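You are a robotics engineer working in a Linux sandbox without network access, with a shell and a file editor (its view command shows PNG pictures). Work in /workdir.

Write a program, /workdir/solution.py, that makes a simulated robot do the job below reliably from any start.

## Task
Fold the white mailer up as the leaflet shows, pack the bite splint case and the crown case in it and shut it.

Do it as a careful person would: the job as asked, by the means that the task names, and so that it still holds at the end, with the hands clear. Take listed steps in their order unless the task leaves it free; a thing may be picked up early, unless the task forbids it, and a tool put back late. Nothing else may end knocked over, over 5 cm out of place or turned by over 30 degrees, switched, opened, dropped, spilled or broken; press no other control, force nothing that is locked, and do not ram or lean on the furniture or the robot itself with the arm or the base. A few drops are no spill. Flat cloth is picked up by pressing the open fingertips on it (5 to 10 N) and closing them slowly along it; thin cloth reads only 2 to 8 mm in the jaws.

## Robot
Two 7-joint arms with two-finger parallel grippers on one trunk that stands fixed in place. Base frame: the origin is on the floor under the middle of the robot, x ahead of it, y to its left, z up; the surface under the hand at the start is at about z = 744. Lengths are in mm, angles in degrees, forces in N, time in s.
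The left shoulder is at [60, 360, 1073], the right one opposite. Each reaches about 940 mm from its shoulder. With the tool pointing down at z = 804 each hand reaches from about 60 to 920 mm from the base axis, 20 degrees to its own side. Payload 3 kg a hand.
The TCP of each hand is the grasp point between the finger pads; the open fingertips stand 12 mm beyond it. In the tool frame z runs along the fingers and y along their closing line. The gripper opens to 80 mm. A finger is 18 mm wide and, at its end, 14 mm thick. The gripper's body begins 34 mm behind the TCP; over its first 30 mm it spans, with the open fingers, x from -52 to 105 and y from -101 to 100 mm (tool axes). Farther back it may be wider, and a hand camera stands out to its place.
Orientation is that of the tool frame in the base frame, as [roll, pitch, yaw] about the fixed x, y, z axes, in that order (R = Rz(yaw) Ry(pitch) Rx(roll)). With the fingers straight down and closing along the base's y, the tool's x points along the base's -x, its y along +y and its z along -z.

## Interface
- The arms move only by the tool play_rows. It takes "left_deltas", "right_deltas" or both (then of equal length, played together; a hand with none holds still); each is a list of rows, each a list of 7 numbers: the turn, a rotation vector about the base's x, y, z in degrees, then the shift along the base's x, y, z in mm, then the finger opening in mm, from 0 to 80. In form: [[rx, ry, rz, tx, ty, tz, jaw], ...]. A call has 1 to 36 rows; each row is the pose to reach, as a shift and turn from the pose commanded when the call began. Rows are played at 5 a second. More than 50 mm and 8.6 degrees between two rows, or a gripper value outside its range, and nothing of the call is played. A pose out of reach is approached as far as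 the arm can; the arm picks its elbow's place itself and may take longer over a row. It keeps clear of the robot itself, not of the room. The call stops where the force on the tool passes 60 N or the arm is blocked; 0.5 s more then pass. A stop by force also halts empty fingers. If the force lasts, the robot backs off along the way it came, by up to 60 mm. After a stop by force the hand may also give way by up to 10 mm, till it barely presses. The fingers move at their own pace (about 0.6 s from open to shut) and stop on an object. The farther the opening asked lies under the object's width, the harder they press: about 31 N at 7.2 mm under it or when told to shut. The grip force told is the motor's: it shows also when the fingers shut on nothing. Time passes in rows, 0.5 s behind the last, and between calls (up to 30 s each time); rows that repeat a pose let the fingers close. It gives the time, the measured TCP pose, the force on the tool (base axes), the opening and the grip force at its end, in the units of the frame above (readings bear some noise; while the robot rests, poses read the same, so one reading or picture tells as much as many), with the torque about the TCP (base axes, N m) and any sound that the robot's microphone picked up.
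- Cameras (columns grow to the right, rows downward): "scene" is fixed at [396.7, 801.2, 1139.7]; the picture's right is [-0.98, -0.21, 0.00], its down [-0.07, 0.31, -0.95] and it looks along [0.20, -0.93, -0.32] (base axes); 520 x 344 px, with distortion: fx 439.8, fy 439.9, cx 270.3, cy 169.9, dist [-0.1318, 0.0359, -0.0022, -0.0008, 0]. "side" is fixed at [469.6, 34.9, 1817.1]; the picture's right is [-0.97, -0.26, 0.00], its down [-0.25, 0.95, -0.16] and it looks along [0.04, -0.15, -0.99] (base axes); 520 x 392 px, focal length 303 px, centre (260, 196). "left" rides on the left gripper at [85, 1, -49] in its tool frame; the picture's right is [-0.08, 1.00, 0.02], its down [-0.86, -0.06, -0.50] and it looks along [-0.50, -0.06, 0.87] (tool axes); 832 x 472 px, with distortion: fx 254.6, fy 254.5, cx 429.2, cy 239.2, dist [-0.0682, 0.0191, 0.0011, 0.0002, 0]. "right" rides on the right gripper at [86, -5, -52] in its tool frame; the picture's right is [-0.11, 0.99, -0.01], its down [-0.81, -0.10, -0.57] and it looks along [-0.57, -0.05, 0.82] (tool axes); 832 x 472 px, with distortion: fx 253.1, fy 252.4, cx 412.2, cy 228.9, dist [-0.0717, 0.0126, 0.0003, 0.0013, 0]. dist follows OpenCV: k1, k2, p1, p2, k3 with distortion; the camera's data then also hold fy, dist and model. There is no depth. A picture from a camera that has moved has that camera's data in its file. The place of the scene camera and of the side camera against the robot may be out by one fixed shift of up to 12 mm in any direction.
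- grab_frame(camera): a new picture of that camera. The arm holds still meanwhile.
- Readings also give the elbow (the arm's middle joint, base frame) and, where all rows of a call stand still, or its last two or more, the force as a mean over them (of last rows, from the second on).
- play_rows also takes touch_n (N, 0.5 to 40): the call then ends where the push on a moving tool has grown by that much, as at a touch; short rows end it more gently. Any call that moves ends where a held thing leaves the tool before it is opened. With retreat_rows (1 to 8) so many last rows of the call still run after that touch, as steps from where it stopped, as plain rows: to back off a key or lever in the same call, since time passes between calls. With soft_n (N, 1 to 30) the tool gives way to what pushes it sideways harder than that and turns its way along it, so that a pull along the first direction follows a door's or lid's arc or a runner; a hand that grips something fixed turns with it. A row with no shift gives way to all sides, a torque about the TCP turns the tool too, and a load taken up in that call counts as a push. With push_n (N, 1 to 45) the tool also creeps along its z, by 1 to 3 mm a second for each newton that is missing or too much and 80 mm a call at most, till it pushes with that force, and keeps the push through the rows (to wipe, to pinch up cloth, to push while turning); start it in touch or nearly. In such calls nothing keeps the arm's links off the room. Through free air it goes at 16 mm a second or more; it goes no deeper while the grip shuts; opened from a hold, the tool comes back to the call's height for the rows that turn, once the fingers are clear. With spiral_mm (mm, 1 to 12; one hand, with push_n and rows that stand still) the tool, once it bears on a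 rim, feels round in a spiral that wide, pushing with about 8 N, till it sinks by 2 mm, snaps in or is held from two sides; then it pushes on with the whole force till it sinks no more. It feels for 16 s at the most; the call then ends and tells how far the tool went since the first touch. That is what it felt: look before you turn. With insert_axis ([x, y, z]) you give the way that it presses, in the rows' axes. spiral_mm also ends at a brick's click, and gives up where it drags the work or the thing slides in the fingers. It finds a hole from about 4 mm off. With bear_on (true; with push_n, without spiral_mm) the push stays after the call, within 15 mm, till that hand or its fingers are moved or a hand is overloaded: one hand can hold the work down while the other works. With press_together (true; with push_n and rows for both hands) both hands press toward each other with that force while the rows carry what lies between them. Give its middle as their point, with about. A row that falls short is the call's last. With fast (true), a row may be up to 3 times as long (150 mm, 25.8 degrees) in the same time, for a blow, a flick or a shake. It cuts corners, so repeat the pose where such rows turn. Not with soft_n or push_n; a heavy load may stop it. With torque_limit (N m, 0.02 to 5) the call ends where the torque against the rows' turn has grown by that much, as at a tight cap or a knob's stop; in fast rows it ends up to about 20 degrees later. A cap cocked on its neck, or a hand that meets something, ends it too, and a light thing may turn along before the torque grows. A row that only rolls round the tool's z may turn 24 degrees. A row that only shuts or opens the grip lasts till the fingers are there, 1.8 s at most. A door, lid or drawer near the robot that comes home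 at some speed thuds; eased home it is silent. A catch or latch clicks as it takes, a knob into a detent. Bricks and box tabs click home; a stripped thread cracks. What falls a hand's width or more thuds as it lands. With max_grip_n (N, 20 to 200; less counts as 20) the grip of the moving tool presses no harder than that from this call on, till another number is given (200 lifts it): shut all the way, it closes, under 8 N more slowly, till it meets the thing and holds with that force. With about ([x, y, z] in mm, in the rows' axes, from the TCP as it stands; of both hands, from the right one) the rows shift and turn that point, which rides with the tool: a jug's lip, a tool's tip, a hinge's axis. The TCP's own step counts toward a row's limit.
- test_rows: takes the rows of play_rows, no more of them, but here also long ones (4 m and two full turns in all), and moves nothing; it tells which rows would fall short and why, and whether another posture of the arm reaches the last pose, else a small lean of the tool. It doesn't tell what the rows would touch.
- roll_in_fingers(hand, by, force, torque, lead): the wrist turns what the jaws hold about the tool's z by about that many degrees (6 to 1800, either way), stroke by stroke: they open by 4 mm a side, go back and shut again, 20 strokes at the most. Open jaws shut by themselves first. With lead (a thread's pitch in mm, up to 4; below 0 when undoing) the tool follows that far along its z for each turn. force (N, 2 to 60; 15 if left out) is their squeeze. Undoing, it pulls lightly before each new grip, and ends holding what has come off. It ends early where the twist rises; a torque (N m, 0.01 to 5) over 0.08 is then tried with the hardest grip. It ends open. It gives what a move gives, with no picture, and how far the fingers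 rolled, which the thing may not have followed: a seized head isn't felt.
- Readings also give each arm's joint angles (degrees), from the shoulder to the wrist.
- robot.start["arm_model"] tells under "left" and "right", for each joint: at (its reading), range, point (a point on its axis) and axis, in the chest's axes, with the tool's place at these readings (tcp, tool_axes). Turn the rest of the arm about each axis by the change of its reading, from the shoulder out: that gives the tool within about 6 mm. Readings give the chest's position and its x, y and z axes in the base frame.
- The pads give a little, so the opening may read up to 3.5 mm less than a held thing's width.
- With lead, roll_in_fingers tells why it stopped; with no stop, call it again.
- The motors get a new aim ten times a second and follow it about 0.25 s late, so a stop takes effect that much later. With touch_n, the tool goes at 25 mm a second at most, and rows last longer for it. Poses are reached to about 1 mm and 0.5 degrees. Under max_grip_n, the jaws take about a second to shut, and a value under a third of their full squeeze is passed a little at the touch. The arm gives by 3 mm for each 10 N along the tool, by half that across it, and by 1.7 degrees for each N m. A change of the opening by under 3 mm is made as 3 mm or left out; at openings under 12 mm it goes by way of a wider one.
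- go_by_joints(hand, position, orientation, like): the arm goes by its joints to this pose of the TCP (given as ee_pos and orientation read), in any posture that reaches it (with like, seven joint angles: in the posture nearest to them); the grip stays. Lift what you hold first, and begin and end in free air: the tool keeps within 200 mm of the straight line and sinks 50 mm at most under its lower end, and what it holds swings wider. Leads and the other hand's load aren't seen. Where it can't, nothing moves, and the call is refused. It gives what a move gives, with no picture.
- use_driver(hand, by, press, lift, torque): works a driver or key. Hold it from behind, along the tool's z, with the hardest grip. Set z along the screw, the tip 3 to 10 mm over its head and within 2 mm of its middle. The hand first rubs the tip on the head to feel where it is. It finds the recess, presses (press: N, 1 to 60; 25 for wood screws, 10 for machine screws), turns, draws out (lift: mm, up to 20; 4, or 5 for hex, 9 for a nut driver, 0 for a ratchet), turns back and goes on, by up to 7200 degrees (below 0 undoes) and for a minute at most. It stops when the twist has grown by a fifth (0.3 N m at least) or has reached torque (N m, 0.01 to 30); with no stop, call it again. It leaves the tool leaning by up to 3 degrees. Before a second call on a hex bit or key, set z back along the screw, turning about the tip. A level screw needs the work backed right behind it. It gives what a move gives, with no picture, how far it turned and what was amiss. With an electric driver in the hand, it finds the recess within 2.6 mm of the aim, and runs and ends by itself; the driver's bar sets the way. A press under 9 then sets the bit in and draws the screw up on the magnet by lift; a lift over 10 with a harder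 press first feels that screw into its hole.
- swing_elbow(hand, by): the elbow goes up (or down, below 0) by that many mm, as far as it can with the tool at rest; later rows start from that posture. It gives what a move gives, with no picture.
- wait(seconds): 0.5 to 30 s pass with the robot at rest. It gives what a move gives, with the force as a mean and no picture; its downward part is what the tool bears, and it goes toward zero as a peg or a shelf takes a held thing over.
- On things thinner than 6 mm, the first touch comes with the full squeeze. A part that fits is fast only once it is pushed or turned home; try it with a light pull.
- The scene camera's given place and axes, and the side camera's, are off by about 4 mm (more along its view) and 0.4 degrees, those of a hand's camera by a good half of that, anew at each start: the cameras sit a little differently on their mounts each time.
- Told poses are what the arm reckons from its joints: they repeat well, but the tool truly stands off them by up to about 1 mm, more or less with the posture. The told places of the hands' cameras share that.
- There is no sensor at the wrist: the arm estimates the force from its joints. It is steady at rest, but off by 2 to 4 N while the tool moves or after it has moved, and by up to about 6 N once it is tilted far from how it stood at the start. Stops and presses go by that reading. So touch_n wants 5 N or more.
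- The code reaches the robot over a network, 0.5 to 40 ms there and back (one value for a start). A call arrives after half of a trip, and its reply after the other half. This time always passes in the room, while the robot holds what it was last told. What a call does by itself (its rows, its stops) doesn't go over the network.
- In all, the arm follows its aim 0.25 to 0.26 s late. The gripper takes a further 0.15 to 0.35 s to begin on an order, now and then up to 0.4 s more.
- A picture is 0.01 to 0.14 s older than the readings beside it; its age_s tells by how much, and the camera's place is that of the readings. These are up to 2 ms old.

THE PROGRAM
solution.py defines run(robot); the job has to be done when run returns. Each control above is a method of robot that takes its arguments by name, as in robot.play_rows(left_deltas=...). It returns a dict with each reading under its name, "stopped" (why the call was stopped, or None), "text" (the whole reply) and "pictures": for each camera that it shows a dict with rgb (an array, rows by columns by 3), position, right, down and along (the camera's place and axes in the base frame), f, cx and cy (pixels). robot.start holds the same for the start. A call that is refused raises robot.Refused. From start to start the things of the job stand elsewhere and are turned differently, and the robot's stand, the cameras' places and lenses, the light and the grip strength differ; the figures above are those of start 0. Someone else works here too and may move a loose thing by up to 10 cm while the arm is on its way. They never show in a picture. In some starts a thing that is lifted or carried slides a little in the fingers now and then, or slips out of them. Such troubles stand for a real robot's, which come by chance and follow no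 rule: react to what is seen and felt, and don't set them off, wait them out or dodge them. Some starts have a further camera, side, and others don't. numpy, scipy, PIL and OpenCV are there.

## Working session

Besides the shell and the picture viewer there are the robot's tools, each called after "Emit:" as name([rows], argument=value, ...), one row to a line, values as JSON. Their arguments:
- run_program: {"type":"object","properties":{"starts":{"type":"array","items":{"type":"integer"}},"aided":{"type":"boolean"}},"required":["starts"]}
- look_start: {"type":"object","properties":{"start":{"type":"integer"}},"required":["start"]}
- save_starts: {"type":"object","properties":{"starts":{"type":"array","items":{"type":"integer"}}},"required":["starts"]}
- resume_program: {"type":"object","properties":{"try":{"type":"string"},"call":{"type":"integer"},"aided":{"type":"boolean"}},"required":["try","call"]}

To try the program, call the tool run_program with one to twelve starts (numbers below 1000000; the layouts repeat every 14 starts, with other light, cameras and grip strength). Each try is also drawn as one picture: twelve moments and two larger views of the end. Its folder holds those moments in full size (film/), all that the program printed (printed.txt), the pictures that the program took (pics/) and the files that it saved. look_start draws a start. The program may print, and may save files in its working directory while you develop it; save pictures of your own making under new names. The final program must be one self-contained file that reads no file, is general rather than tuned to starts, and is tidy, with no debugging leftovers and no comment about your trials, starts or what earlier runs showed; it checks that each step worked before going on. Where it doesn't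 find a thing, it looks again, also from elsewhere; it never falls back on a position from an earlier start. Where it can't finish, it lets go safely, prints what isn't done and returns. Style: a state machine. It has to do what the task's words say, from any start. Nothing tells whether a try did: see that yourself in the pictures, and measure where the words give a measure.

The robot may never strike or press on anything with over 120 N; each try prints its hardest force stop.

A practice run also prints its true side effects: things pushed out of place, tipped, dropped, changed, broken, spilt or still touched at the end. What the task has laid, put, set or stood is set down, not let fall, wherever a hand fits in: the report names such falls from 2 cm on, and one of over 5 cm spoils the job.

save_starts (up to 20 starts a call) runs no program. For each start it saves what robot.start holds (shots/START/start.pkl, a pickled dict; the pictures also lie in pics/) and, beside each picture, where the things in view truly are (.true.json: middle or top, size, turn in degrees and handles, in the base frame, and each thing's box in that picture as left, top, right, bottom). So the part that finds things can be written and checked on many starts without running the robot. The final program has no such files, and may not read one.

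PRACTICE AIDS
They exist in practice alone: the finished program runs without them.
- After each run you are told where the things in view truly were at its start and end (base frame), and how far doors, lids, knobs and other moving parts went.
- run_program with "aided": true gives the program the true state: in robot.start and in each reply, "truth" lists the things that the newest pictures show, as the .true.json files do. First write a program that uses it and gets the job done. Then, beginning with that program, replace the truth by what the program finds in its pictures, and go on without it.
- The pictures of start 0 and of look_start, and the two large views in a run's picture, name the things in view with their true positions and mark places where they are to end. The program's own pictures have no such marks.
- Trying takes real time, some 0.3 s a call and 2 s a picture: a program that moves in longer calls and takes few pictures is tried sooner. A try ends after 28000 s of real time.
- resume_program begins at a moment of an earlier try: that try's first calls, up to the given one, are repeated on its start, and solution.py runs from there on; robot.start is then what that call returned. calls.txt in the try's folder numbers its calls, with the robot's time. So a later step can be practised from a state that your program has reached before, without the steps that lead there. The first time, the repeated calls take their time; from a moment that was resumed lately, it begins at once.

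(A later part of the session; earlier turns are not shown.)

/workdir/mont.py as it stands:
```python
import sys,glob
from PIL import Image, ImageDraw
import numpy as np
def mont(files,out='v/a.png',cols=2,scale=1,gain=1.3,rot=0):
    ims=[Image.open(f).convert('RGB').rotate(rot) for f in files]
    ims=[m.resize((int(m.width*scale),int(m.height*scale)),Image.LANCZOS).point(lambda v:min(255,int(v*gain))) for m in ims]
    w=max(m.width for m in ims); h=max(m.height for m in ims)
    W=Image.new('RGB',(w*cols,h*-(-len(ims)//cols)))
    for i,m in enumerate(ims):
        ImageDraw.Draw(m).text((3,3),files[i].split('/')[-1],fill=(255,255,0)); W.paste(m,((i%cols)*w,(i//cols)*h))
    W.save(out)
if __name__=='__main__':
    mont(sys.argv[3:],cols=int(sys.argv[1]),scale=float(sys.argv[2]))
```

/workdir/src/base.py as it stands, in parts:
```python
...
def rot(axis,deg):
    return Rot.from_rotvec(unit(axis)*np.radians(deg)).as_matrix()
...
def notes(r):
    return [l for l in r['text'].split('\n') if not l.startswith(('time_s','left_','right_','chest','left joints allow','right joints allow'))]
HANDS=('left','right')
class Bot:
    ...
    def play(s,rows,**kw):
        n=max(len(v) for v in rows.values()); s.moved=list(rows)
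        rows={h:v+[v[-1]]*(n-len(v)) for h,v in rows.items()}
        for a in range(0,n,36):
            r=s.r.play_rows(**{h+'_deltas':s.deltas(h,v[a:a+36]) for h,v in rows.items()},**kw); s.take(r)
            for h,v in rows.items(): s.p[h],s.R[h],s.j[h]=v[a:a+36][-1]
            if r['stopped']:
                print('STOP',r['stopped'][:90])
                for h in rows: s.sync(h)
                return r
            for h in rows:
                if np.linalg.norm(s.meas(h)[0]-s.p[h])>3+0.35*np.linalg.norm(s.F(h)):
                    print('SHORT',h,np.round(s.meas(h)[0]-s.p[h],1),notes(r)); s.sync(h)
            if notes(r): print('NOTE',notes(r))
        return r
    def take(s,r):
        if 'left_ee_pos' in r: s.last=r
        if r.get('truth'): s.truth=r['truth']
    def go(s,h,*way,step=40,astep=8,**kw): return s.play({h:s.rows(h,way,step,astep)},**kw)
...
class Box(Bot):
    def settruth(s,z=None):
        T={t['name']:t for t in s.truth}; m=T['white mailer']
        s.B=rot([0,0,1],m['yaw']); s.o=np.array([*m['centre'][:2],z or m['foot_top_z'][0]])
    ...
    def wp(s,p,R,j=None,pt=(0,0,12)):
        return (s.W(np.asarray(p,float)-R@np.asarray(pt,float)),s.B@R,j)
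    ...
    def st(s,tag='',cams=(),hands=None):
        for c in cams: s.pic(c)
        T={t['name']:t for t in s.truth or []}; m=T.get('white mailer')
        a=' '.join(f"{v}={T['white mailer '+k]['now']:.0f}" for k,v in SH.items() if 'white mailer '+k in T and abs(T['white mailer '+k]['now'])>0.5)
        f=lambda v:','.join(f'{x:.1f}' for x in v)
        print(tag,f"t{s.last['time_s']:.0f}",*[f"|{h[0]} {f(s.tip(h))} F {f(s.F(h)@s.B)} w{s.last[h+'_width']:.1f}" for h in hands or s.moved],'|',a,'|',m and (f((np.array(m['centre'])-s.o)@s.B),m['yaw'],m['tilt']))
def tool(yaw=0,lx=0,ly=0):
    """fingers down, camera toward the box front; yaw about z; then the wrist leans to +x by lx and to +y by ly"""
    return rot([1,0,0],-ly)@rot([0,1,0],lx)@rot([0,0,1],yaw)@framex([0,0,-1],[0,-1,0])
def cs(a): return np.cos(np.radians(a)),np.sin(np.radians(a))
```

Emit:
run_program(starts=[11], aided=true)

```text
start 11: the program ran to its end; ended at 82 s after 38 calls; force stops 0; side effects: mailer left side is still touched; picture: runs/006_start11/film.png
truly, at the start (base frame, mm): white mailer middle [614.0, 134.0, 736.0], turned -79.0 degrees; bite splint case middle [764.0, -119.0, 744.0], turned 118.0 degrees; white mailer inside top [618.0, 135.0, 737.0], turned -79.0 degrees; crown case middle [496.0, 419.0, 744.0], turned 100.0 degrees; white mailer right inner wall middle [650.0, -52.0, 736.0], turned to 0.0 degrees (shut 90.0, open 0.0); white mailer right front ear middle [550.0, 9.0, 736.0], turned to -0.0 degrees (shut 90.0, open 0.0); white mailer right wall top middle [644.0, -18.0, 736.0], turned to 0.0 degrees (shut 90.0, open 0.0); white mailer right outer wall middle [637.0, 16.0, 736.0], turned to -0.0 degrees (shut 90.0, open 0.0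); white mailer left inner wall middle [578.0, 320.0, 736.0], turned to 0.0 degrees (shut 90.0, open 0.0); white mailer left wall top middle [585.0, 286.0, 736.0], turned to 0.0 degrees (shut 90.0, open 0.0); white mailer right back ear middle [720.0, 43.0, 736.0], turned to 0.0 degrees (shut 90.0, open 0.0); white mailer front wall middle [528.0, 117.0, 736.0], turned to 0.0 degrees (shut 90.0, open 0.0); white mailer left outer wall middle [591.0, 252.0, 736.0], turned to -0.0 degrees (shut 90.0, open 0.0); white mailer left front ear middle [508.0, 225.0, 736.0], turned to -0.0 degrees (shut 90.0, open 0.0); white mailer left back ear middle [678.0, 258.0, 736.0], turned to 0.0 degrees (shut 90.0, open 0.0); white mailer back wall middle [701.0, 151.0, 736.0], turned to -0.0 degrees (shut 90.0, open 0.0)
truly, at the end (base frame, mm): white mailer middle [618.0, 133.0, 736.0], turned -79.0 degrees; bite splint case middle [764.0, -119.0, 744.0], turned 118.0 degrees; white mailer inside top [622.0, 134.0, 738.0], turned -79.0 degrees; crown case middle [496.0, 419.0, 744.0], turned 100.0 degrees; white mailer left outer wall middle [594.0, 250.0, 736.0], turned to -0.0 degrees (shut 90.0, open 0.0); white mailer left wall top middle [587.0, 285.0, 736.0], turned to 0.3 degrees (shut 90.0, open 0.0); white mailer left inner wall middle [580.0, 318.0, 736.0], turned to -0.0 degrees (shut 90.0, open 0.0); white mailer left front ear middle [511.0, 223.0, 737.0], turned to 0.7 degrees (shut 90.0, open 0.0); white mailer left back ear middle [681.0, 258.0, 736.0], turned to 0.9 degrees (shut 90.0, open 0.0); white mailer front wall middle [532.0, 115.0, 737.0], turned to 0.9 degrees (shut 90.0, open 0.0); white mailer right front ear middle [555.0, 8.0, 736.0], turned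 to -0.0 degrees (shut 90.0, open 0.0); white mailer right outer wall middle [642.0, 15.0, 736.0], turned to -0.0 degrees (shut 90.0, open 0.0); white mailer back wall middle [704.0, 150.0, 736.0], turned to -0.0 degrees (shut 90.0, open 0.0); white mailer right wall top middle [649.0, -19.0, 736.0], turned to 0.0 degrees (shut 90.0, open 0.0); white mailer left lid wing middle [769.0, 266.0, 736.0], turned to 0.8 degrees (shut 90.0, open 0.0); white mailer right inner wall middle [655.0, -53.0, 736.0], turned to 0.0 degrees (shut 90.0, open 0.0)
truly, parts that move: white mailer right inner wall turns from 90 (shut) to 0 (open) degrees: 0 at the start, 0 to 0 on the way, 0 at the end; white mailer right front ear turns from 90 (shut) to 0 (open) degrees: -0 at the start, -0 to -0 on the way, -0 at the end; white mailer right wall top turns from 90 (shut) to 0 (open) degrees: 0 at the start, 0 to 0 on the way, 0 at the end; white mailer right outer wall turns from 90 (shut) to 0 (open) degrees: -0 at the start, -0 to -0 on the way, -0 at the end; white mailer left inner wall turns from 90 (shut) to 0 (open) degrees: 0 at the start, 0 to 0 on the way, -0 at the end; white mailer left wall top turns from 90 (shut) to 0 (open) degrees: 0 at the start, 0 to 0.3 on the way, 0.3 at the end; white mailer right back ear turns from 90 (shut) to 0 (open) degrees: 0 at the start, 0 to 0 on the way, -0 at the end; white mailer front wall turns from 90 (shut) to 0 (open) degrees: 0 at the start, 0 to 2.8 on the way, 0.9 at the end
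```

```bash
cd /workdir; cut -c1-300 $(./L)/log.txt
```

```text
STOP stopped in row 5 (left hand): the force on the tool changed by as much as was asked; the c
touch t5 |l -120.1,-0.3,7.6 F 1.9,-1.6,3.1 w69.9 |  | ('0.0,0.0,2.0', -79.0, 0)
press t6 |l -119.1,0.8,7.2 F -4.6,-7.1,25.1 w70.1 |  | ('1.2,0.8,2.0', -79.0, 0)
STOP stopped in row 7 (right hand): the force on the tool changed by as much as was asked; the 
touch t11 |r 39.6,-141.0,0.3 F 0.6,1.7,0.0 w0.0 |  | ('1.2,0.8,2.0', -79.0, 0)
up t12 |r 40.1,-134.9,0.8 F 0.9,-0.5,0.0 w0.0 |  | ('1.2,0.8,2.0', -79.0, 0)
y-118 t12 |r 40.3,-127.2,1.3 F 2.0,-2.9,2.4 w0.0 |  | ('1.4,1.8,2.0', -79.0, 0)
y-116 t13 |r 40.3,-125.8,0.8 F 2.7,-4.2,1.1 w0.0 |  | ('1.6,2.8,2.0', -79.0, 0)
y-114.5 t14 |r 41.2,-124.7,0.6 F 2.3,-5.9,1.8 w0.0 |  | ('1.7,3.7,2.0', -78.0, 0)
a3 t15 |r 41.3,-124.5,3.1 F 1.6,-4.4,-0.5 w0.0 | F=2 | ('1.7,3.7,2.0', -78.0, 0)
a6 t15 |r 41.2,-124.3,5.1 F 3.5,-5.8,-1.4 w0.0 | F=3 | ('1.7,3.7,3.0', -78.0, 1)
a10 t16 |r 41.0,-121.5,11.6 F 0.6,0.3,-0.2 w0.0 | F=1 Lw=1 LFe=1 LBe=1 | ('1.7,3.7,2.0', -78.0, 0)
a20 t17 |r 40.4,-119.1,20.7 F 1.1,-0.1,-0.7 w0.0 | F=1 Lw=1 LFe=1 LBe=1 | ('1.7,3.7,2.0', -78.0, 0)
a40 t19 |r 40.2,-109.0,38.6 F -0.1,-0.2,-0.4 w0.0 | F=1 Lw=1 LFe=1 LBe=1 | ('1.7,3.7,2.0', -78.0, 0)
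a60 t21 |r 41.0,-94.0,50.8 F -0.1,-0.6,-1.2 w0.0 | F=1 Lw=1 LFe=1 LBe=1 | ('1.7,3.7,2.0', -78.0, 0)
rel t23 |r 40.3,-138.5,70.0 F -1.2,-0.2,-0.3 w0.0 | F=1 Lw=1 LFe=1 LBe=1 | ('1.7,3.7,2.0', -78.0, 0)
held90 t29 |r 40.2,-66.7,51.4 F -0.4,-0.0,-0.4 w0.0 | F=1 Lw=1 LFe=1 LBe=1 | ('1.7,3.7,2.0', -78.0, 0)
rel t30 |r 40.6,-68.1,89.7 F 0.5,-0.2,-0.6 w0.0 | F=1 Lw=1 LFe=1 LBe=1 | ('1.7,3.7,2.0', -78.0, 0)
wait t36 |r 40.5,-68.1,89.6 F 0.4,-0.2,-0.9 w0.0 | F=1 Lw=1 LFe=1 LBe=1 | ('1.7,3.7,2.0', -78.0, 0)
held110 t43 |r 40.9,-49.0,48.9 F 0.7,-0.0,1.4 w0.0 | F=1 LFe=1 LBe=1 | ('1.7,3.7,2.0', -78.0, 0)
rel t45 |r 41.1,-68.4,89.8 F 0.5,0.5,-0.8 w0.0 | F=1 Lw=1 LFe=1 LBe=1 | ('1.7,3.7,2.0', -78.0, 0)
wait t50 |r 41.0,-68.3,89.8 F 0.4,0.6,-0.8 w0.0 | F=1 Lw=1 LFe=1 LBe=1 | ('1.7,3.7,2.0', -79.0, 0)
held130 t58 |r 40.9,-33.8,40.6 F 0.9,0.1,-0.5 w0.0 | F=1 LFe=1 LBe=1 | ('1.7,3.7,2.0', -79.0, 0)
rel t60 |r 40.8,-68.7,90.0 F 0.4,-0.2,-0.1 w0.0 | F=1 Lw=1 LFe=1 LBe=1 | ('1.7,3.7,2.0', -79.0, 0)
wait t66 |r 40.8,-68.6,89.9 F 0.3,-0.2,-0.2 w0.0 | F=1 Lw=1 LFe=1 LBe=1 | ('1.7,3.7,2.0', -79.0, 0)
held150 t74 |r 40.7,-22.2,28.0 F -0.1,0.1,-0.1 w0.0 | F=1 LFe=1 LBe=1 | ('1.7,3.7,2.0', -79.0, 0)
rel t77 |r 41.1,-68.7,89.8 F 1.2,-0.6,-0.5 w0.0 | F=1 Lw=1 LFe=1 LBe=1 | ('1.7,3.7,2.0', -79.0, 0)
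wait t82 |r 41.1,-68.5,89.8 F 1.1,-0.6,-0.4 w0.0 | F=1 Lw=1 LFe=1 LBe=1 | ('1.7,3.7,2.0', -79.0, 0)
```

```bash
cd /workdir; cat > src/e4.py <<'E'
def run(robot):
    b=Box(robot); b.settruth(734.3)
    RL=tool(0,0,0); RR=tool(0,0,-35)
    b.go('left',b.wp([0,45,100],RL,70),b.wp([0,45,10],RL,70))
    b.go('left',b.wp([0,45,-3],RL),step=3); b.st('press')
    b.go('left',b.wp([0,-25,-3],RL),step=8); b.st('drag')
    RL=tool(0,0,25)
    b.go('left',b.wp([0,-25,20],RL)); b.st('',['side']); b.settruth(734.3)
    b.go('left',b.wp([0,45,12],RL,70),b.wp([0,45,6],RL,70))
    b.go('left',*[(None,)]*5,push_n=25,bear_on=True); b.st('press')
    pt=(-9,0,12)
    b.go('right',b.wp([40,-150,120],RR,0),b.wp([40,-150,10],RR,0))
    R2=tool(0,0,-75)
    b.go('right',b.wp([40,-140,-10],R2,0,pt),b.wp([40,-107,-10],R2,0,pt)); b.st('under',['right'])
    def P(t,r=50): return b.wp([40,-56.5-r*cs(t)[0]-1.5*cs(t)[1],1.5+r*cs(t)[1]-1.5*cs(t)[0]],tool(0,0,-np.interp(t,[0,60],[75,35])),0,pt)
    a0=0
    for a in (10,20,30,0,45,60,20,75,90,40,110,60,130,80,145,80):
        b.go('right',*[P(t) for t in np.linspace(a0,a,2+abs(a-a0)//10)],step=8); b.take(robot.wait(seconds=1)); b.st(f'a{a}')
        if a<a0: b.take(robot.wait(seconds=10)); b.st('wait',['right'])
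        a0=a
E
cat src/base.py src/e4.py > solution.py
```

```text
(no output)
```

Emit:
run_program(starts=[11], aided=true)

```text
start 11: the program ran to its end; ended at 137 s after 54 calls; force stops 1, the hardest at 60 N; side effects: mailer is still touched; picture: runs/007_start11/film.png
truly, at the start (base frame, mm): white mailer middle [614.0, 134.0, 736.0], turned -79.0 degrees; bite splint case middle [764.0, -119.0, 744.0], turned 118.0 degrees; white mailer inside top [618.0, 135.0, 737.0], turned -79.0 degrees; crown case middle [496.0, 419.0, 744.0], turned 100.0 degrees; white mailer right inner wall middle [650.0, -52.0, 736.0], turned to 0.0 degrees (shut 90.0, open 0.0); white mailer right front ear middle [550.0, 9.0, 736.0], turned to -0.0 degrees (shut 90.0, open 0.0); white mailer right wall top middle [644.0, -18.0, 736.0], turned to 0.0 degrees (shut 90.0, open 0.0); white mailer right outer wall middle [637.0, 16.0, 736.0], turned to -0.0 degrees (shut 90.0, open 0.0); white mailer left inner wall middle [578.0, 320.0, 736.0], turned to 0.0 degrees (shut 90.0, open 0.0); white mailer left wall top middle [585.0, 286.0, 736.0], turned to 0.0 degrees (shut 90.0, open 0.0); white mailer right back ear middle [720.0, 43.0, 736.0], turned to 0.0 degrees (shut 90.0, open 0.0); white mailer front wall middle [528.0, 117.0, 736.0], turned to 0.0 degrees (shut 90.0, open 0.0); white mailer left outer wall middle [591.0, 252.0, 736.0], turned to -0.0 degrees (shut 90.0, open 0.0); white mailer left front ear middle [508.0, 225.0, 736.0], turned to -0.0 degrees (shut 90.0, open 0.0); white mailer left back ear middle [678.0, 258.0, 736.0], turned to 0.0 degrees (shut 90.0, open 0.0); white mailer back wall middle [701.0, 151.0, 736.0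], turned to -0.0 degrees (shut 90.0, open 0.0)
truly, at the end (base frame, mm): white mailer middle [571.0, 121.0, 736.0], turned -77.0 degrees; bite splint case middle [764.0, -119.0, 744.0], turned 118.0 degrees; white mailer inside top [575.0, 122.0, 737.0], turned -77.0 degrees; crown case middle [496.0, 419.0, 744.0], turned 100.0 degrees; white mailer back wall middle [657.0, 142.0, 736.0], turned to -0.0 degrees (shut 90.0, open 0.0); white mailer front wall middle [486.0, 101.0, 738.0], turned to 4.1 degrees (shut 90.0, open 0.0); white mailer right front ear middle [512.0, -6.0, 738.0], turned to 0.7 degrees (shut 90.0, open 0.0); white mailer left back ear middle [630.0, 248.0, 736.0], turned to 0.2 degrees (shut 90.0, open 0.0); white mailer right back ear middle [681.0, 34.0, 736.0], turned to 0.1 degrees (shut 90.0, open 0.0); white mailer left outer wall middle [544.0, 238.0, 736.0], turned to 0.4 degrees (shut 90.0, open 0.0); white mailer right outer wall middle [599.0, 5.0, 736.0], turned to 0.1 degrees (shut 90.0, open 0.0); white mailer lid middle [741.0, 162.0, 736.0], turned to 0.0 degrees (shut 90.0, open 0.0); white mailer left front ear middle [462.0, 208.0, 738.0], turned to 0.0 degrees (shut 90.0, open 0.0); white mailer left wall top middle [536.0, 272.0, 736.0], turned to -0.0 degrees (shut 90.0, open 0.0); white mailer right wall top middle [607.0, -29.0, 736.0], turned to -0.0 degrees (shut 90.0, open 0.0); white mailer left lid wing middle [718.0, 259.0, 736.0], turned to 0.1 degrees (shut 90.0, open 0.0)
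truly, parts that move: white mailer right inner wall turns from 90 (shut) to 0 (open) degrees: 0 at the start, 0 to 0 on the way, 0 at the end; white mailer right front ear turns from 90 (shut) to 0 (open) degrees: -0 at the start, -0 to 0.7 on the way, 0.7 at the end; white mailer right wall top turns from 90 (shut) to 0 (open) degrees: 0 at the start, 0 to 0 on the way, -0 at the end; white mailer right outer wall turns from 90 (shut) to 0 (open) degrees: -0 at the start, -0 to 0.5 on the way, 0.1 at the end; white mailer left inner wall turns from 90 (shut) to 0 (open) degrees: 0 at the start, 0 to 0 on the way, 0 at the end; white mailer left wall top turns from 90 (shut) to 0 (open) degrees: 0 at the start, 0 to 0 on the way, -0 at the end; white mailer right back ear turns from 90 (shut) to 0 (open) degrees: 0 at the start, 0 to 0.1 on the way, 0.1 at the end; white mailer front wall turns from 90 (shut) to 0 (open) degrees: 0 at the start, -8.1 to 8.8 on the way, 4.1 at the end
```

```bash
cd /workdir; cut -c1-400 $(./L)/log.txt
```

```text
press t4 |l 0.9,45.4,3.5 F -1.1,-7.8,16.6 w69.9 |  | ('0.2,1.0,1.7', -79.0, 0)
drag t7 |l 0.4,-20.7,3.6 F 1.4,5.0,14.0 w69.9 |  | ('0.7,-54.1,1.7', -79.0, 0)
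 t8 |l -0.4,-24.5,20.0 F 0.0,0.1,1.3 w69.9 |  | ('-0.1,-58.1,1.7', -79.0, 0)
press t11 |l 0.3,46.0,7.1 F -2.5,2.8,25.7 w69.9 |  | ('0.2,1.0,1.7', -79.0, 0)
SHORT right [-32.9  -6.1   7.2] ['right hand out of reach, approached as far as the arm can: row 6 (row 6: joint 2 at its end (1 is at the shoulder); short by 7.0 mm and 8.0 degrees)']
NOTE ['right hand out of reach, approached as far as the arm can: row 6 (row 6: joint 2 at its end (1 is at the shoulder); short by 7.0 mm and 8.0 degrees)']
under t16 |r 39.7,-143.4,-13.1 F 0.9,-0.3,0.8 w0.0 |  | ('1.2,0.8,1.7', -79.0, 0)
SHORT right [-33.5  -6.3 -13. ] ["right hand out of reach, approached as far as the arm can: row 1 (row 1: the arm would meet the robot's body; short by 7.0 mm and 2.0 degrees)"]
NOTE ["right hand out of reach, approached as far as the arm can: row 1 (row 1: the arm would meet the robot's body; short by 7.0 mm and 2.0 degrees)"]
a10 t18 |r 39.8,-143.6,-13.0 F 1.1,-0.1,0.9 w0.0 |  | ('1.2,0.8,1.7', -79.0, 0)
a20 t22 |r 39.2,-113.4,8.8 F 2.6,-15.6,-1.3 w0.0 |  | ('1.6,2.8,1.7', -78.0, 0)
a30 t25 |r 39.2,-111.2,17.5 F 2.4,-16.6,0.3 w0.0 | F=9 | ('0.6,2.9,1.7', -78.0, 0)
SHORT right [-5.2  0.5 13.3] ["right hand out of reach, approached as far as the arm can: row 4 (row 4: the arm would meet the robot's body; short by 3.0 mm and 2.0 degrees)"]
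NOTE ["right hand out of reach, approached as far as the arm can: row 4 (row 4: the arm would meet the robot's body; short by 3.0 mm and 2.0 degrees)"]
a0 t28 |r 38.2,-114.3,3.2 F 2.5,-15.0,5.1 w0.0 | F=-8 B=2 RFe=1 | ('0.8,3.9,3.7', -79.0, 2)
wait t38 |r 38.2,-114.3,3.2 F 2.3,-14.7,5.2 w0.0 | F=-8 B=2 RFe=1 | ('0.8,3.9,3.7', -78.0, 2)
SHORT right [-17.6  -1.7 -30.2] ['right hand out of reach, approached as far as the arm can: row 1 (row 1: joint 2 at its end (1 is at the shoulder); short by 7.0 mm and 4.0 degrees)']
NOTE ['right hand out of reach, approached as far as the arm can: row 1 (row 1: joint 2 at its end (1 is at the shoulder); short by 7.0 mm and 4.0 degrees)']
a45 t40 |r 38.3,-114.3,3.2 F 2.5,-14.9,5.3 w0.0 | F=-8 B=2 RFe=1 | ('0.8,3.9,3.7', -78.0, 2)
STOP stopped in row 7 (left hand): the force on the tool passed its limit at 60 N (the readings
a60 t44 |r 41.6,-100.1,29.2 F 2.4,-0.5,-0.2 w0.0 | F=4 RFe=1 | ('2.3,11.8,1.7', -77.0, 0)
NOTE ['stops so far: 1, the hardest at 60 N']
a20 t48 |r 37.8,-109.7,9.9 F 2.1,-0.2,-0.5 w0.0 | F=4 RFe=1 | ('3.3,11.6,1.7', -77.0, 0)
wait t59 |r 37.9,-109.7,9.9 F 1.9,0.0,-0.5 w0.0 | F=4 RFe=1 | ('3.5,12.6,1.7', -77.0, 0)
NOTE ['stops so far: 1, the hardest at 60 N']
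a75 t63 |r 38.1,-79.7,44.3 F 0.5,0.2,-1.1 w0.0 | F=4 RFe=1 | ('3.5,12.6,1.7', -77.0, 0)
NOTE ['stops so far: 1, the hardest at 60 N']
a90 t66 |r 37.5,-67.0,46.8 F 0.4,-0.8,-0.5 w0.0 | F=4 RFe=1 | ('3.5,12.6,1.7', -77.0, 0)
NOTE ['stops so far: 1, the hardest at 60 N']
a40 t70 |r 37.3,-103.2,26.4 F 1.3,0.0,-0.8 w0.0 | F=4 RFe=1 | ('3.5,12.6,1.7', -77.0, 0)
wait t80 |r 37.3,-103.2,26.4 F 1.3,0.0,-0.8 w0.0 | F=4 RFe=1 | ('3.5,12.6,1.7', -77.0, 0)
NOTE ['stops so far: 1, the hardest at 60 N']
a110 t84 |r 37.9,-50.3,44.2 F 1.6,-0.3,0.0 w0.0 | F=4 RFe=1 | ('3.7,13.6,1.7', -77.0, 0)
NOTE ['stops so far: 1, the hardest at 60 N']
a60 t88 |r 37.6,-91.5,39.6 F 1.9,0.4,-0.6 w0.0 | F=4 RFe=1 | ('3.7,13.6,1.7', -77.0, 0)
wait t98 |r 37.6,-91.5,39.6 F 2.1,0.6,-0.5 w0.0 | F=4 RFe=1 | ('3.7,13.6,1.7', -77.0, 0)
NOTE ['stops so far: 1, the hardest at 60 N']
a130 t102 |r 37.5,-34.4,35.6 F 0.6,-0.6,-1.2 w0.0 | F=4 RFe=1 | ('4.6,13.4,1.7', -77.0, 0)
NOTE ['stops so far: 1, the hardest at 60 N']
a80 t106 |r 37.3,-75.9,45.8 F 1.3,0.8,0.2 w0.0 | F=4 RFe=1 | ('4.6,13.4,1.7', -77.0, 0)
wait t116 |r 37.3,-75.9,45.8 F 1.1,0.8,0.2 w0.0 | F=4 RFe=1 | ('4.6,13.4,1.7', -77.0, 0)
NOTE ['stops so far: 1, the hardest at 60 N']
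a145 t121 |r 37.6,-25.2,27.1 F 0.9,-0.9,-0.8 w0.0 | F=4 RFe=1 | ('4.6,13.4,1.7', -77.0, 0)
NOTE ['stops so far: 1, the hardest at 60 N']
a80 t126 |r 37.7,-75.8,45.9 F 0.5,-1.1,-0.7 w0.0 | F=4 RFe=1 | ('4.6,13.4,1.7', -77.0, 0)
wait t137 |r 37.8,-75.8,45.9 F 0.3,-1.1,-0.6 w0.0 | F=4 RFe=1 | ('4.6,13.4,1.7', -77.0, 0)
```

```bash
cd /workdir; ls $(./L)/film $(./L)/pics/*.png; python3 mont.py 3 1.2 $(ls $(./L)/film/* | sed -n '2p;4p;5p')
```

```text
/workdir/runs/007_start11/pics/000_left.png
/workdir/runs/007_start11/pics/000_right.png
/workdir/runs/007_start11/pics/000_scene.png
/workdir/runs/007_start11/pics/000_side.png
/workdir/runs/007_start11/pics/006_side.png
/workdir/runs/007_start11/pics/012_right.png
/workdir/runs/007_start11/pics/025_right.png
/workdir/runs/007_start11/pics/035_right.png
/workdir/runs/007_start11/pics/046_right.png
/workdir/runs/007_start11/pics/054_right.png
/workdir/runs/007_start11/pics/062_right.png
/workdir/runs/007_start11/pics/070_right.png

/workdir/runs/007_start11/film:
00_0s.png
01_14s.png
02_20s.png
03_38s.png
04_44s.png
05_64s.png
06_70s.png
07_86s.png
08_98s.png
09_116s.png
10_125s.png
11_137s.png
```

View /workdir/v/a.png

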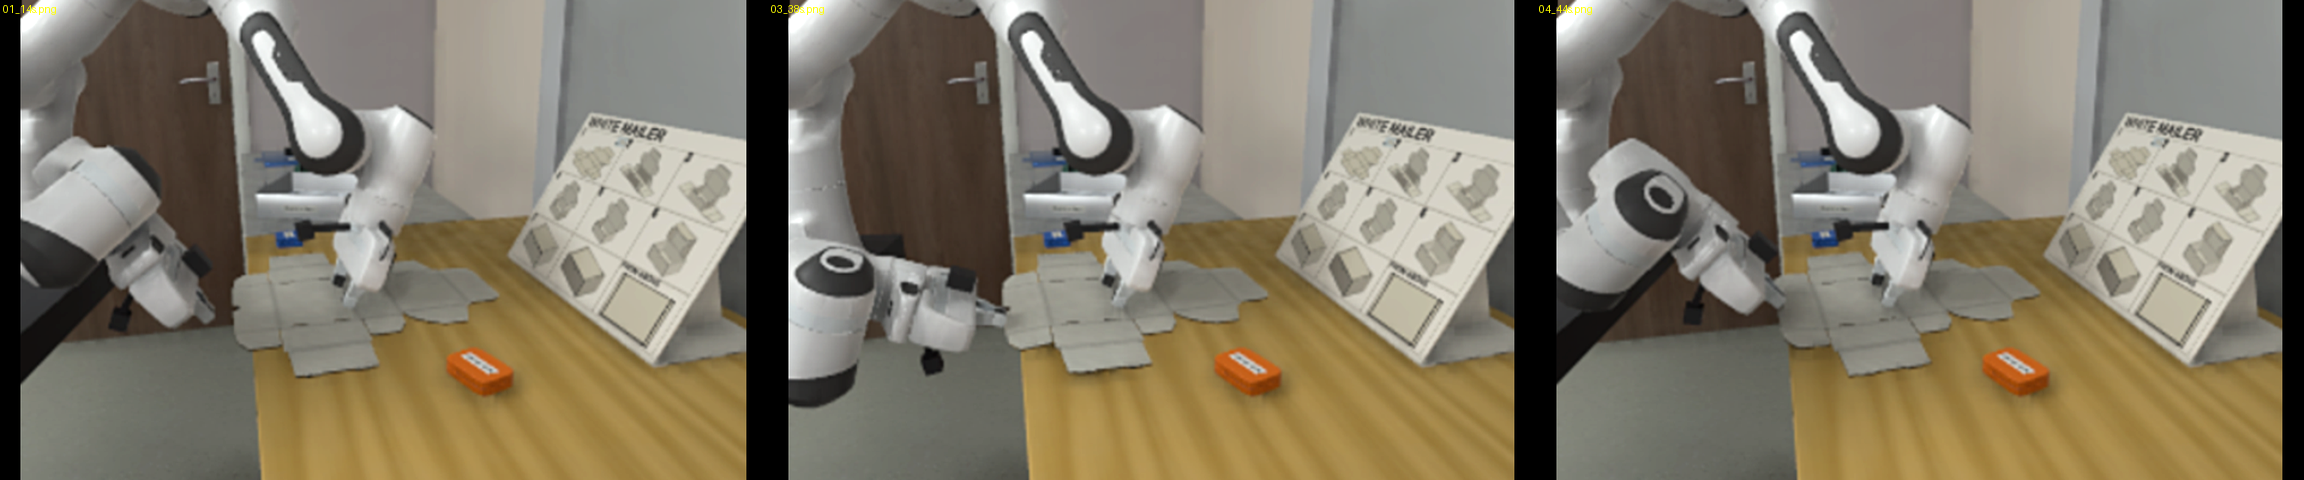

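```bash
cd /workdir; sed -i "s/'right joints allow'))\]/'right joints allow','stops so far'))]/; s/print('SHORT',h,np.round(s.meas(h)\[0\]-s.p\[h\],1),notes(r))/print('SHORT',h,np.round(s.meas(h)[0]-s.p[h],1))/" src/base.py; cat > src/e4.py <<'E'
def run(robot):
    b=Box(robot); b.settruth(734.3)
    RL=tool(0,0,25); RR=tool(0,0,0)
    b.go('left',b.wp([0,40,100],RL,70),b.wp([0,40,12],RL,70),b.wp([0,40,6],RL,70))
    b.go('left',*[(None,)]*5,push_n=25,bear_on=True); b.st('press')
    pt=(-9,0,12)
    b.go('right',b.wp([50,-140,120],RR,0),b.wp([50,-140,10],RR,0),b.wp([50,-126,0.5],RR,0,pt)); b.st()
    b.go('right',b.wp([50,-111.5,0.5],RR,0,pt),step=3); b.st()
    def Q(t,r=55): return b.wp([50,-56.5-r*cs(t)[0]-1*cs(t)[1],1.5+r*cs(t)[1]-1*cs(t)[0]],tool(0,0,-min(t,35)*0),0,pt)
    for a in (3,6,10,15,20,30,40,50,60):
        b.go('right',Q(a),step=3); b.st(f'q{a}')
    b.go('right',Q(60,70),Q(40,75),step=8); b.st('rel')
    def P(t,r=50): return b.wp([50,-56.5-r*cs(t)[0]-1.5*cs(t)[1],1.5+r*cs(t)[1]-1.5*cs(t)[0]],tool(0,0,-np.interp(t,[0,20],[0,30])),0,pt)
    b.go('right',P(15,80))
    a0=15
    for a in (45,60,20,75,90,40,110,60,130,80,145,80):
        b.go('right',*[P(t) for t in np.linspace(a0,a,2+abs(a-a0)//10)],step=8); b.take(robot.wait(seconds=1)); b.st(f'a{a}')
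        if a<a0: b.take(robot.wait(seconds=10)); b.st('wait')
        a0=a
E
cat src/base.py src/e4.py > solution.py
```

```text
(no output)
```

Emit:
run_program(starts=[11], aided=true)

```text
start 11: the program ran to its end; ended at 119 s after 44 calls; force stops 0; side effects: mailer is still touched; picture: runs/008_start11/film.png
truly, at the start (base frame, mm): white mailer middle [614.0, 134.0, 736.0], turned -79.0 degrees; bite splint case middle [764.0, -119.0, 744.0], turned 118.0 degrees; white mailer inside top [618.0, 135.0, 737.0], turned -79.0 degrees; crown case middle [496.0, 419.0, 744.0], turned 100.0 degrees; white mailer right inner wall middle [650.0, -52.0, 736.0], turned to 0.0 degrees (shut 90.0, open 0.0); white mailer right front ear middle [550.0, 9.0, 736.0], turned to -0.0 degrees (shut 90.0, open 0.0); white mailer right wall top middle [644.0, -18.0, 736.0], turned to 0.0 degrees (shut 90.0, open 0.0); white mailer right outer wall middle [637.0, 16.0, 736.0], turned to -0.0 degrees (shut 90.0, open 0.0); white mailer left inner wall middle [578.0, 320.0, 736.0], turned to 0.0 degrees (shut 90.0, open 0.0); white mailer left wall top middle [585.0, 286.0, 736.0], turned to 0.0 degrees (shut 90.0, open 0.0); white mailer right back ear middle [720.0, 43.0, 736.0], turned to 0.0 degrees (shut 90.0, open 0.0); white mailer front wall middle [528.0, 117.0, 736.0], turned to 0.0 degrees (shut 90.0, open 0.0); white mailer left outer wall middle [591.0, 252.0, 736.0], turned to -0.0 degrees (shut 90.0, open 0.0); white mailer left front ear middle [508.0, 225.0, 736.0], turned to -0.0 degrees (shut 90.0, open 0.0); white mailer left back ear middle [678.0, 258.0, 736.0], turned to 0.0 degrees (shut 90.0, open 0.0); white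 mailer back wall middle [701.0, 151.0, 736.0], turned to -0.0 degrees (shut 90.0, open 0.0)
truly, at the end (base frame, mm): white mailer middle [616.0, 133.0, 736.0], turned -79.0 degrees; bite splint case middle [764.0, -119.0, 744.0], turned 118.0 degrees; white mailer inside top [620.0, 134.0, 737.0], turned -79.0 degrees; crown case middle [496.0, 419.0, 744.0], turned 100.0 degrees; white mailer back wall middle [702.0, 151.0, 736.0], turned to 0.0 degrees (shut 90.0, open 0.0); white mailer front wall middle [530.0, 116.0, 736.0], turned to 0.3 degrees (shut 90.0, open 0.0); white mailer right front ear middle [552.0, 8.0, 736.0], turned to 0.0 degrees (shut 90.0, open 0.0); white mailer right back ear middle [722.0, 42.0, 736.0], turned to 0.0 degrees (shut 90.0, open 0.0); white mailer left back ear middle [679.0, 258.0, 736.0], turned to 0.0 degrees (shut 90.0, open 0.0); white mailer right outer wall middle [639.0, 16.0, 736.0], turned to 0.0 degrees (shut 90.0, open 0.0); white mailer left outer wall middle [592.0, 251.0, 736.0], turned to 0.0 degrees (shut 90.0, open 0.0); white mailer lid middle [787.0, 168.0, 736.0], turned to -0.0 degrees (shut 90.0, open 0.0); white mailer right wall top middle [646.0, -19.0, 736.0], turned to -0.0 degrees (shut 90.0, open 0.0); white mailer left wall top middle [585.0, 285.0, 736.0], turned to -0.0 degrees (shut 90.0, open 0.0); white mailer right lid wing middle [807.0, 69.0, 736.0], turned to 0.0 degrees (shut 90.0, open 0.0); white mailer left lid wing middle [767.0, 266.0, 736.0], turned to 0.0 degrees (shut 90.0, open 0.0)
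truly, parts that move: white mailer right inner wall turns from 90 (shut) to 0 (open) degrees: 0 at the start, 0 to 0 on the way, -0 at the end; white mailer right front ear turns from 90 (shut) to 0 (open) degrees: -0 at the start, -0 to -0 on the way, 0 at the end; white mailer right wall top turns from 90 (shut) to 0 (open) degrees: 0 at the start, 0 to 0 on the way, -0 at the end; white mailer right outer wall turns from 90 (shut) to 0 (open) degrees: -0 at the start, -0 to -0 on the way, 0 at the end; white mailer left inner wall turns from 90 (shut) to 0 (open) degrees: 0 at the start, 0 to 0 on the way, 0 at the end; white mailer left wall top turns from 90 (shut) to 0 (open) degrees: 0 at the start, 0 to 0 on the way, -0 at the end; white mailer right back ear turns from 90 (shut) to 0 (open) degrees: 0 at the start, 0 to 0 on the way, 0 at the end; white mailer front wall turns from 90 (shut) to 0 (open) degrees: 0 at the start, 0 to 5.6 on the way, 0.3 at the end
```

```bash
cd /workdir; cut -c1-300 $(./L)/log.txt
```

```text
press t5 |l 0.7,40.5,6.8 F -4.4,0.6,27.1 w69.9 |  | ('0.2,1.0,1.7', -79.0, 0)
 t7 |r 49.5,-135.4,0.2 F 1.5,0.5,-0.2 w0.0 |  | ('0.2,1.0,1.7', -79.0, 0)
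 t9 |r 49.5,-127.6,0.1 F 4.6,-17.5,5.8 w0.0 |  | ('0.2,1.0,1.7', -79.0, 0)
q3 t10 |r 50.4,-126.0,0.9 F 3.1,-12.0,-0.3 w0.0 | F=1 | ('0.4,2.0,1.7', -79.0, 0)
q6 t10 |r 50.2,-125.8,3.8 F 2.8,-10.2,-0.5 w0.0 | F=3 | ('0.6,2.9,1.7', -79.0, 0)
q10 t11 |r 50.4,-125.5,7.6 F 2.6,-10.3,-0.6 w0.0 | F=6 | ('0.6,2.9,1.7', -79.0, 0)
q15 t12 |r 49.7,-118.4,14.7 F 1.1,0.4,0.0 w0.0 |  | ('0.6,2.9,1.7', -79.0, 0)
q20 t13 |r 50.0,-118.2,19.5 F 1.4,-0.1,-1.3 w0.0 |  | ('0.6,2.9,1.7', -79.0, 0)
q30 t14 |r 49.5,-113.6,28.1 F 1.2,0.1,0.1 w0.0 |  | ('0.6,2.9,1.7', -79.0, 0)
q40 t16 |r 50.1,-108.8,36.2 F 1.2,0.3,0.1 w0.0 |  | ('0.6,2.9,1.7', -79.0, 0)
q50 t17 |r 49.5,-101.6,43.2 F 1.0,-0.1,0.1 w0.0 |  | ('0.4,2.0,1.7', -79.0, 0)
q60 t18 |r 49.5,-94.0,49.3 F 0.9,-0.5,-0.7 w0.0 |  | ('0.4,2.0,1.7', -79.0, 0)
rel t20 |r 49.9,-124.3,49.6 F 0.1,1.1,-0.9 w0.0 |  | ('0.4,2.0,1.7', -79.0, 0)
a45 t26 |r 50.1,-100.3,30.7 F 0.7,-0.3,-1.1 w0.0 |  | ('0.4,2.0,1.7', -79.0, 0)
a60 t28 |r 50.2,-90.6,39.8 F 1.2,-0.0,-0.3 w0.0 |  | ('0.4,2.0,1.7', -79.0, 0)
a20 t32 |r 49.8,-111.6,12.6 F 1.3,-0.1,0.7 w0.0 |  | ('0.4,2.0,1.7', -79.0, 0)
wait t42 |r 49.9,-111.7,12.6 F 1.5,-0.1,0.5 w0.0 |  | ('0.4,2.0,1.7', -79.0, 0)
a75 t46 |r 49.9,-78.8,45.1 F 1.1,-0.6,-0.1 w0.0 |  | ('0.4,2.0,1.7', -79.0, 0)
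a90 t48 |r 50.0,-65.4,47.2 F 1.3,-0.3,-0.6 w0.0 |  | ('0.4,2.0,1.7', -79.0, 0)
a40 t52 |r 50.2,-103.4,27.9 F 1.7,0.9,-0.9 w0.0 |  | ('0.4,2.0,1.7', -79.0, 0)
wait t62 |r 50.2,-103.4,27.9 F 1.6,1.0,-0.9 w0.0 |  | ('0.4,2.0,1.7', -79.0, 0)
a110 t66 |r 50.3,-48.8,44.5 F 0.5,-0.2,0.0 w0.0 |  | ('1.4,1.8,1.7', -79.0, 0)
a60 t70 |r 49.4,-90.5,39.6 F 1.7,0.5,-0.9 w0.0 |  | ('1.4,1.8,1.7', -79.0, 0)
wait t80 |r 49.5,-90.5,39.6 F 1.8,0.5,-0.7 w0.0 |  | ('1.4,1.8,1.7', -79.0, 0)
a130 t84 |r 50.7,-33.2,35.9 F 1.5,-0.4,0.3 w0.0 |  | ('1.4,1.8,1.7', -79.0, 0)
a80 t88 |r 50.4,-74.6,45.6 F 2.1,-0.6,-0.6 w0.0 |  | ('1.4,1.8,1.7', -79.0, 0)
wait t98 |r 50.4,-74.6,45.6 F 2.4,-0.4,-0.4 w0.0 |  | ('1.4,1.8,1.7', -79.0, 0)
a145 t103 |r 49.9,-24.2,26.7 F 2.8,0.3,-1.1 w0.0 |  | ('1.4,1.8,1.7', -79.0, 0)
a80 t108 |r 50.0,-74.3,45.8 F 0.8,-0.3,-0.6 w0.0 |  | ('1.4,1.8,1.7', -79.0, 0)
wait t119 |r 50.0,-74.3,45.8 F 0.7,-0.1,-0.6 w0.0 |  | ('1.4,1.8,1.7', -79.0, 0)
```

```bash
cd /workdir; cat >> src/base.py <<'E'
def ang(b,n):
    for t in b.truth:
        if t['name']=='white mailer '+n: return t['now']
E
cat > src/e4.py <<'E'
def run(robot):
    b=Box(robot); b.settruth(734.3)
    RL=tool(0,0,25); RR=tool(0,0,0)
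    b.go('left',b.wp([0,40,100],RL,70),b.wp([0,40,12],RL,70),b.wp([0,40,6],RL,70))
    b.go('left',*[(None,)]*5,push_n=25,bear_on=True); b.st('press')
    # side wall, pad face and side face, one quick stroke to 15 degrees and back
    for name,R0,pt,j in (('side',tool(90),(-9,0,12),0),('pad',tool(0,4),(0,-40,12),80)):
      for pre in (3,6):
        if name=='pad': pt=(0,40*np.sign(R0[0,1]),12)
        b.go('right',b.wp([235,0,70],R0,j,pt),b.wp([235,0,10],R0,j,pt),b.wp([226,0,0.3],R0,j,pt))
        b.go('right',b.wp([218.5-pre,0,0.3],R0,j,pt),step=3); b.st(name)
        r=130-pre
        b.go('right',*[b.wp([88.3+r*cs(t)[0],0,0.3+r*cs(t)[1]],rot([0,1,0],2.5*t)@R0,j,pt) for t in (2,4,6,8)],step=10); b.st('up')
        b.take(robot.wait(seconds=3)); b.st('wait')
        b.go('right',b.wp([235,0,25],R0,j,pt)); b.st('rel')
    b.go('right',b.wp([235,-100,120],RR,0))
    pt=(-9,0,12)
    b.go('right',b.wp([50,-140,120],RR,0),b.wp([50,-140,10],RR,0),b.wp([50,-126,0.3],RR,0,pt)); b.st()
    b.go('right',b.wp([50,-112.5,0.3],RR,0,pt),step=3); b.st()
    def Q(t,r=56): return b.wp([50,-56.5-r*cs(t)[0]-1.5*cs(t)[1],1.5+r*cs(t)[1]-1.5*cs(t)[0]],tool(0,0,-min(t*1.5,35)),0,pt)
    b.go('right',*[Q(a) for a in (5,10,15,20,25,35,45,60)],step=15); b.st(f'q')
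    b.go('right',Q(60,70),Q(40,75),step=8); b.st('rel')
    if ang(b,'front wall')<10: return
    def P(t,r=50): return b.wp([50,-56.5-r*cs(t)[0]-1.5*cs(t)[1],1.5+r*cs(t)[1]-1.5*cs(t)[0]],tool(0,0,-np.interp(t,[0,20],[0,35])),0,pt)
    b.go('right',P(15,80))
    a0=15
    for a in (45,60,20,75,90,40,110,60,130,80,145,80):
        b.go('right',*[P(t) for t in np.linspace(a0,a,2+abs(a-a0)//10)],step=8); b.take(robot.wait(seconds=1)); b.st(f'a{a}')
        if a<a0: b.take(robot.wait(seconds=10)); b.st('wait')
        a0=a
E
cat src/base.py src/e4.py > solution.py
```

```text
(no output)
```

Emit:
run_program(starts=[11], aided=true)

```text
start 11: the program ran to its end; ended at 54 s after 27 calls; force stops 0; side effects: mailer is still touched; picture: runs/009_start11/film.png
truly, at the start (base frame, mm): white mailer middle [614.0, 134.0, 736.0], turned -79.0 degrees; bite splint case middle [764.0, -119.0, 744.0], turned 118.0 degrees; white mailer inside top [618.0, 135.0, 737.0], turned -79.0 degrees; crown case middle [496.0, 419.0, 744.0], turned 100.0 degrees; white mailer right inner wall middle [650.0, -52.0, 736.0], turned to 0.0 degrees (shut 90.0, open 0.0); white mailer right front ear middle [550.0, 9.0, 736.0], turned to -0.0 degrees (shut 90.0, open 0.0); white mailer right wall top middle [644.0, -18.0, 736.0], turned to 0.0 degrees (shut 90.0, open 0.0); white mailer right outer wall middle [637.0, 16.0, 736.0], turned to -0.0 degrees (shut 90.0, open 0.0); white mailer left inner wall middle [578.0, 320.0, 736.0], turned to 0.0 degrees (shut 90.0, open 0.0); white mailer left wall top middle [585.0, 286.0, 736.0], turned to 0.0 degrees (shut 90.0, open 0.0); white mailer right back ear middle [720.0, 43.0, 736.0], turned to 0.0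 degrees (shut 90.0, open 0.0); white mailer front wall middle [528.0, 117.0, 736.0], turned to 0.0 degrees (shut 90.0, open 0.0); white mailer left outer wall middle [591.0, 252.0, 736.0], turned to -0.0 degrees (shut 90.0, open 0.0); white mailer left front ear middle [508.0, 225.0, 736.0], turned to -0.0 degrees (shut 90.0, open 0.0); white mailer left back ear middle [678.0, 258.0, 736.0], turned to 0.0 degrees (shut 90.0, open 0.0); white mailer back wall middle [701.0, 151.0, 736.0], turned to -0.0 degrees (shut 90.0, open 0.0)
truly, at the end (base frame, mm): white mailer middle [617.0, 134.0, 736.0], turned -79.0 degrees; bite splint case middle [764.0, -119.0, 744.0], turned 118.0 degrees; white mailer inside top [621.0, 135.0, 737.0], turned -79.0 degrees; crown case middle [496.0, 419.0, 744.0], turned 100.0 degrees; white mailer back wall middle [703.0, 152.0, 736.0], turned to 0.0 degrees (shut 90.0, open 0.0); white mailer front wall middle [531.0, 117.0, 736.0], turned to 0.2 degrees (shut 90.0, open 0.0); white mailer right front ear middle [554.0, 9.0, 736.0], turned to 0.0 degrees (shut 90.0, open 0.0); white mailer right back ear middle [723.0, 44.0, 736.0], turned to 0.0 degrees (shut 90.0, open 0.0); white mailer left back ear middle [680.0, 259.0, 736.0], turned to 0.0 degrees (shut 90.0, open 0.0); white mailer right outer wall middle [641.0, 17.0, 736.0], turned to 0.0 degrees (shut 90.0, open 0.0); white mailer left outer wall middle [593.0, 252.0, 736.0], turned to 0.1 degrees (shut 90.0, open 0.0); white mailer lid middle [788.0, 169.0, 736.0], turned to -0.0 degrees (shut 90.0, open 0.0); white mailer right wall top middle [647.0, -17.0, 736.0], turned to 0.6 degrees (shut 90.0, open 0.0); white mailer left wall top middle [586.0, 286.0, 736.0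], turned to 0.0 degrees (shut 90.0, open 0.0); white mailer right lid wing middle [808.0, 71.0, 736.0], turned to 0.0 degrees (shut 90.0, open 0.0); white mailer left lid wing middle [768.0, 267.0, 736.0], turned to 0.0 degrees (shut 90.0, open 0.0)
truly, parts that move: white mailer right inner wall turns from 90 (shut) to 0 (open) degrees: 0 at the start, 0 to 9.1 on the way, 0.7 at the end; white mailer right front ear turns from 90 (shut) to 0 (open) degrees: -0 at the start, -0 to -0 on the way, 0 at the end; white mailer right wall top turns from 90 (shut) to 0 (open) degrees: 0 at the start, 0 to 9.1 on the way, 0.6 at the end; white mailer right outer wall turns from 90 (shut) to 0 (open) degrees: -0 at the start, -0 to 3.3 on the way, 0 at the end; white mailer left inner wall turns from 90 (shut) to 0 (open) degrees: 0 at the start, 0 to 0 on the way, 0 at the end; white mailer left wall top turns from 90 (shut) to 0 (open) degrees: 0 at the start, 0 to 0 on the way, 0 at the end; white mailer right back ear turns from 90 (shut) to 0 (open) degrees: 0 at the start, 0 to 0 on the way, 0 at the end; white mailer front wall turns from 90 (shut) to 0 (open) degrees: 0 at the start, 0 to 0.2 on the way, 0.2 at the end
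```

```bash
cd /workdir; cut -c1-300 $(./L)/log.txt
```

```text
press t5 |l 0.7,40.5,6.8 F -4.4,0.6,27.1 w69.9 |  | ('0.2,1.0,1.7', -79.0, 0)
side t10 |r 227.8,-0.3,0.5 F 7.1,-1.0,1.0 w0.0 |  | ('0.2,1.0,1.7', -79.0, 0)
up t11 |r 222.2,0.0,15.0 F 0.1,-1.2,-0.4 w0.0 | Ro=1 | ('0.2,1.0,1.7', -79.0, 0)
wait t15 |r 222.2,-0.0,15.0 F -0.0,-1.2,-0.2 w0.0 | Ro=1 | ('0.2,1.0,1.7', -79.0, 0)
rel t16 |r 244.1,-0.7,25.1 F 0.2,1.0,0.0 w0.0 | Ro=1 | ('0.2,1.0,1.7', -79.0, 0)
side t19 |r 227.7,0.1,0.2 F 12.7,-0.4,0.3 w0.0 |  | ('0.2,1.0,1.7', -79.0, 0)
up t20 |r 222.8,-0.4,15.6 F 5.9,-3.2,-0.5 w0.0 | Rt=9 Ri=9 | ('-0.8,1.2,1.7', -79.0, 0)
wait t24 |r 222.8,-0.4,15.5 F 6.6,-2.8,-0.4 w0.0 | Rt=9 Ri=9 | ('-0.8,1.2,1.7', -79.0, 0)
rel t25 |r 244.3,-0.3,24.8 F -0.3,-0.6,-0.6 w0.0 | Rt=1 Ri=1 | ('-0.8,1.2,1.7', -79.0, 0)
pad t30 |r 178.1,-0.5,3.4 F 5.8,0.4,1.6 w80.0 | Rt=1 Ri=1 | ('-0.8,1.2,1.7', -79.0, 0)
up t31 |r 179.3,-0.7,35.4 F 6.6,0.0,0.7 w80.0 | Ro=3 Rt=6 Ri=5 | ('-0.8,1.2,1.7', -79.0, 0)
wait t35 |r 179.4,-0.7,35.4 F 6.5,-0.1,0.8 w80.0 | Ro=3 Rt=6 Ri=5 | ('-0.8,1.2,1.7', -79.0, 0)
rel t36 |r 194.8,0.1,28.4 F 1.2,0.4,-2.1 w79.6 | Ri=1 | ('-0.8,1.2,1.7', -79.0, 0)
pad t39 |r 178.0,-0.3,3.3 F 9.2,-0.8,2.8 w80.0 | Ri=1 | ('-0.8,1.2,1.7', -79.0, 0)
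up t40 |r 178.3,-0.5,34.5 F 9.0,0.2,-0.5 w80.0 | Rt=8 Ri=8 | ('-1.0,0.2,1.7', -79.0, 0)
wait t44 |r 178.2,-0.5,34.5 F 8.8,-0.3,-0.3 w80.0 | Rt=8 Ri=8 | ('-1.0,0.2,1.7', -79.0, 0)
rel t45 |r 195.6,-0.3,27.9 F 0.1,0.6,-0.7 w79.6 | Rt=1 Ri=1 | ('-1.0,0.2,1.7', -79.0, 0)
 t49 |r 50.1,-135.4,0.7 F 0.2,-0.4,-0.7 w0.0 | Rt=1 | ('-1.0,0.2,1.7', -79.0, 0)
 t50 |r 49.2,-128.3,0.1 F 2.4,-17.6,5.4 w0.0 | Rt=1 | ('-1.0,0.2,1.7', -79.0, 0)
q t52 |r 49.2,-93.8,44.5 F 0.9,0.0,-0.4 w0.0 | Rt=1 | ('0.6,2.9,1.7', -79.0, 0)
rel t54 |r 50.0,-122.8,43.9 F 0.9,0.6,0.1 w0.0 | Rt=1 | ('0.6,2.9,1.7', -79.0, 0)
```

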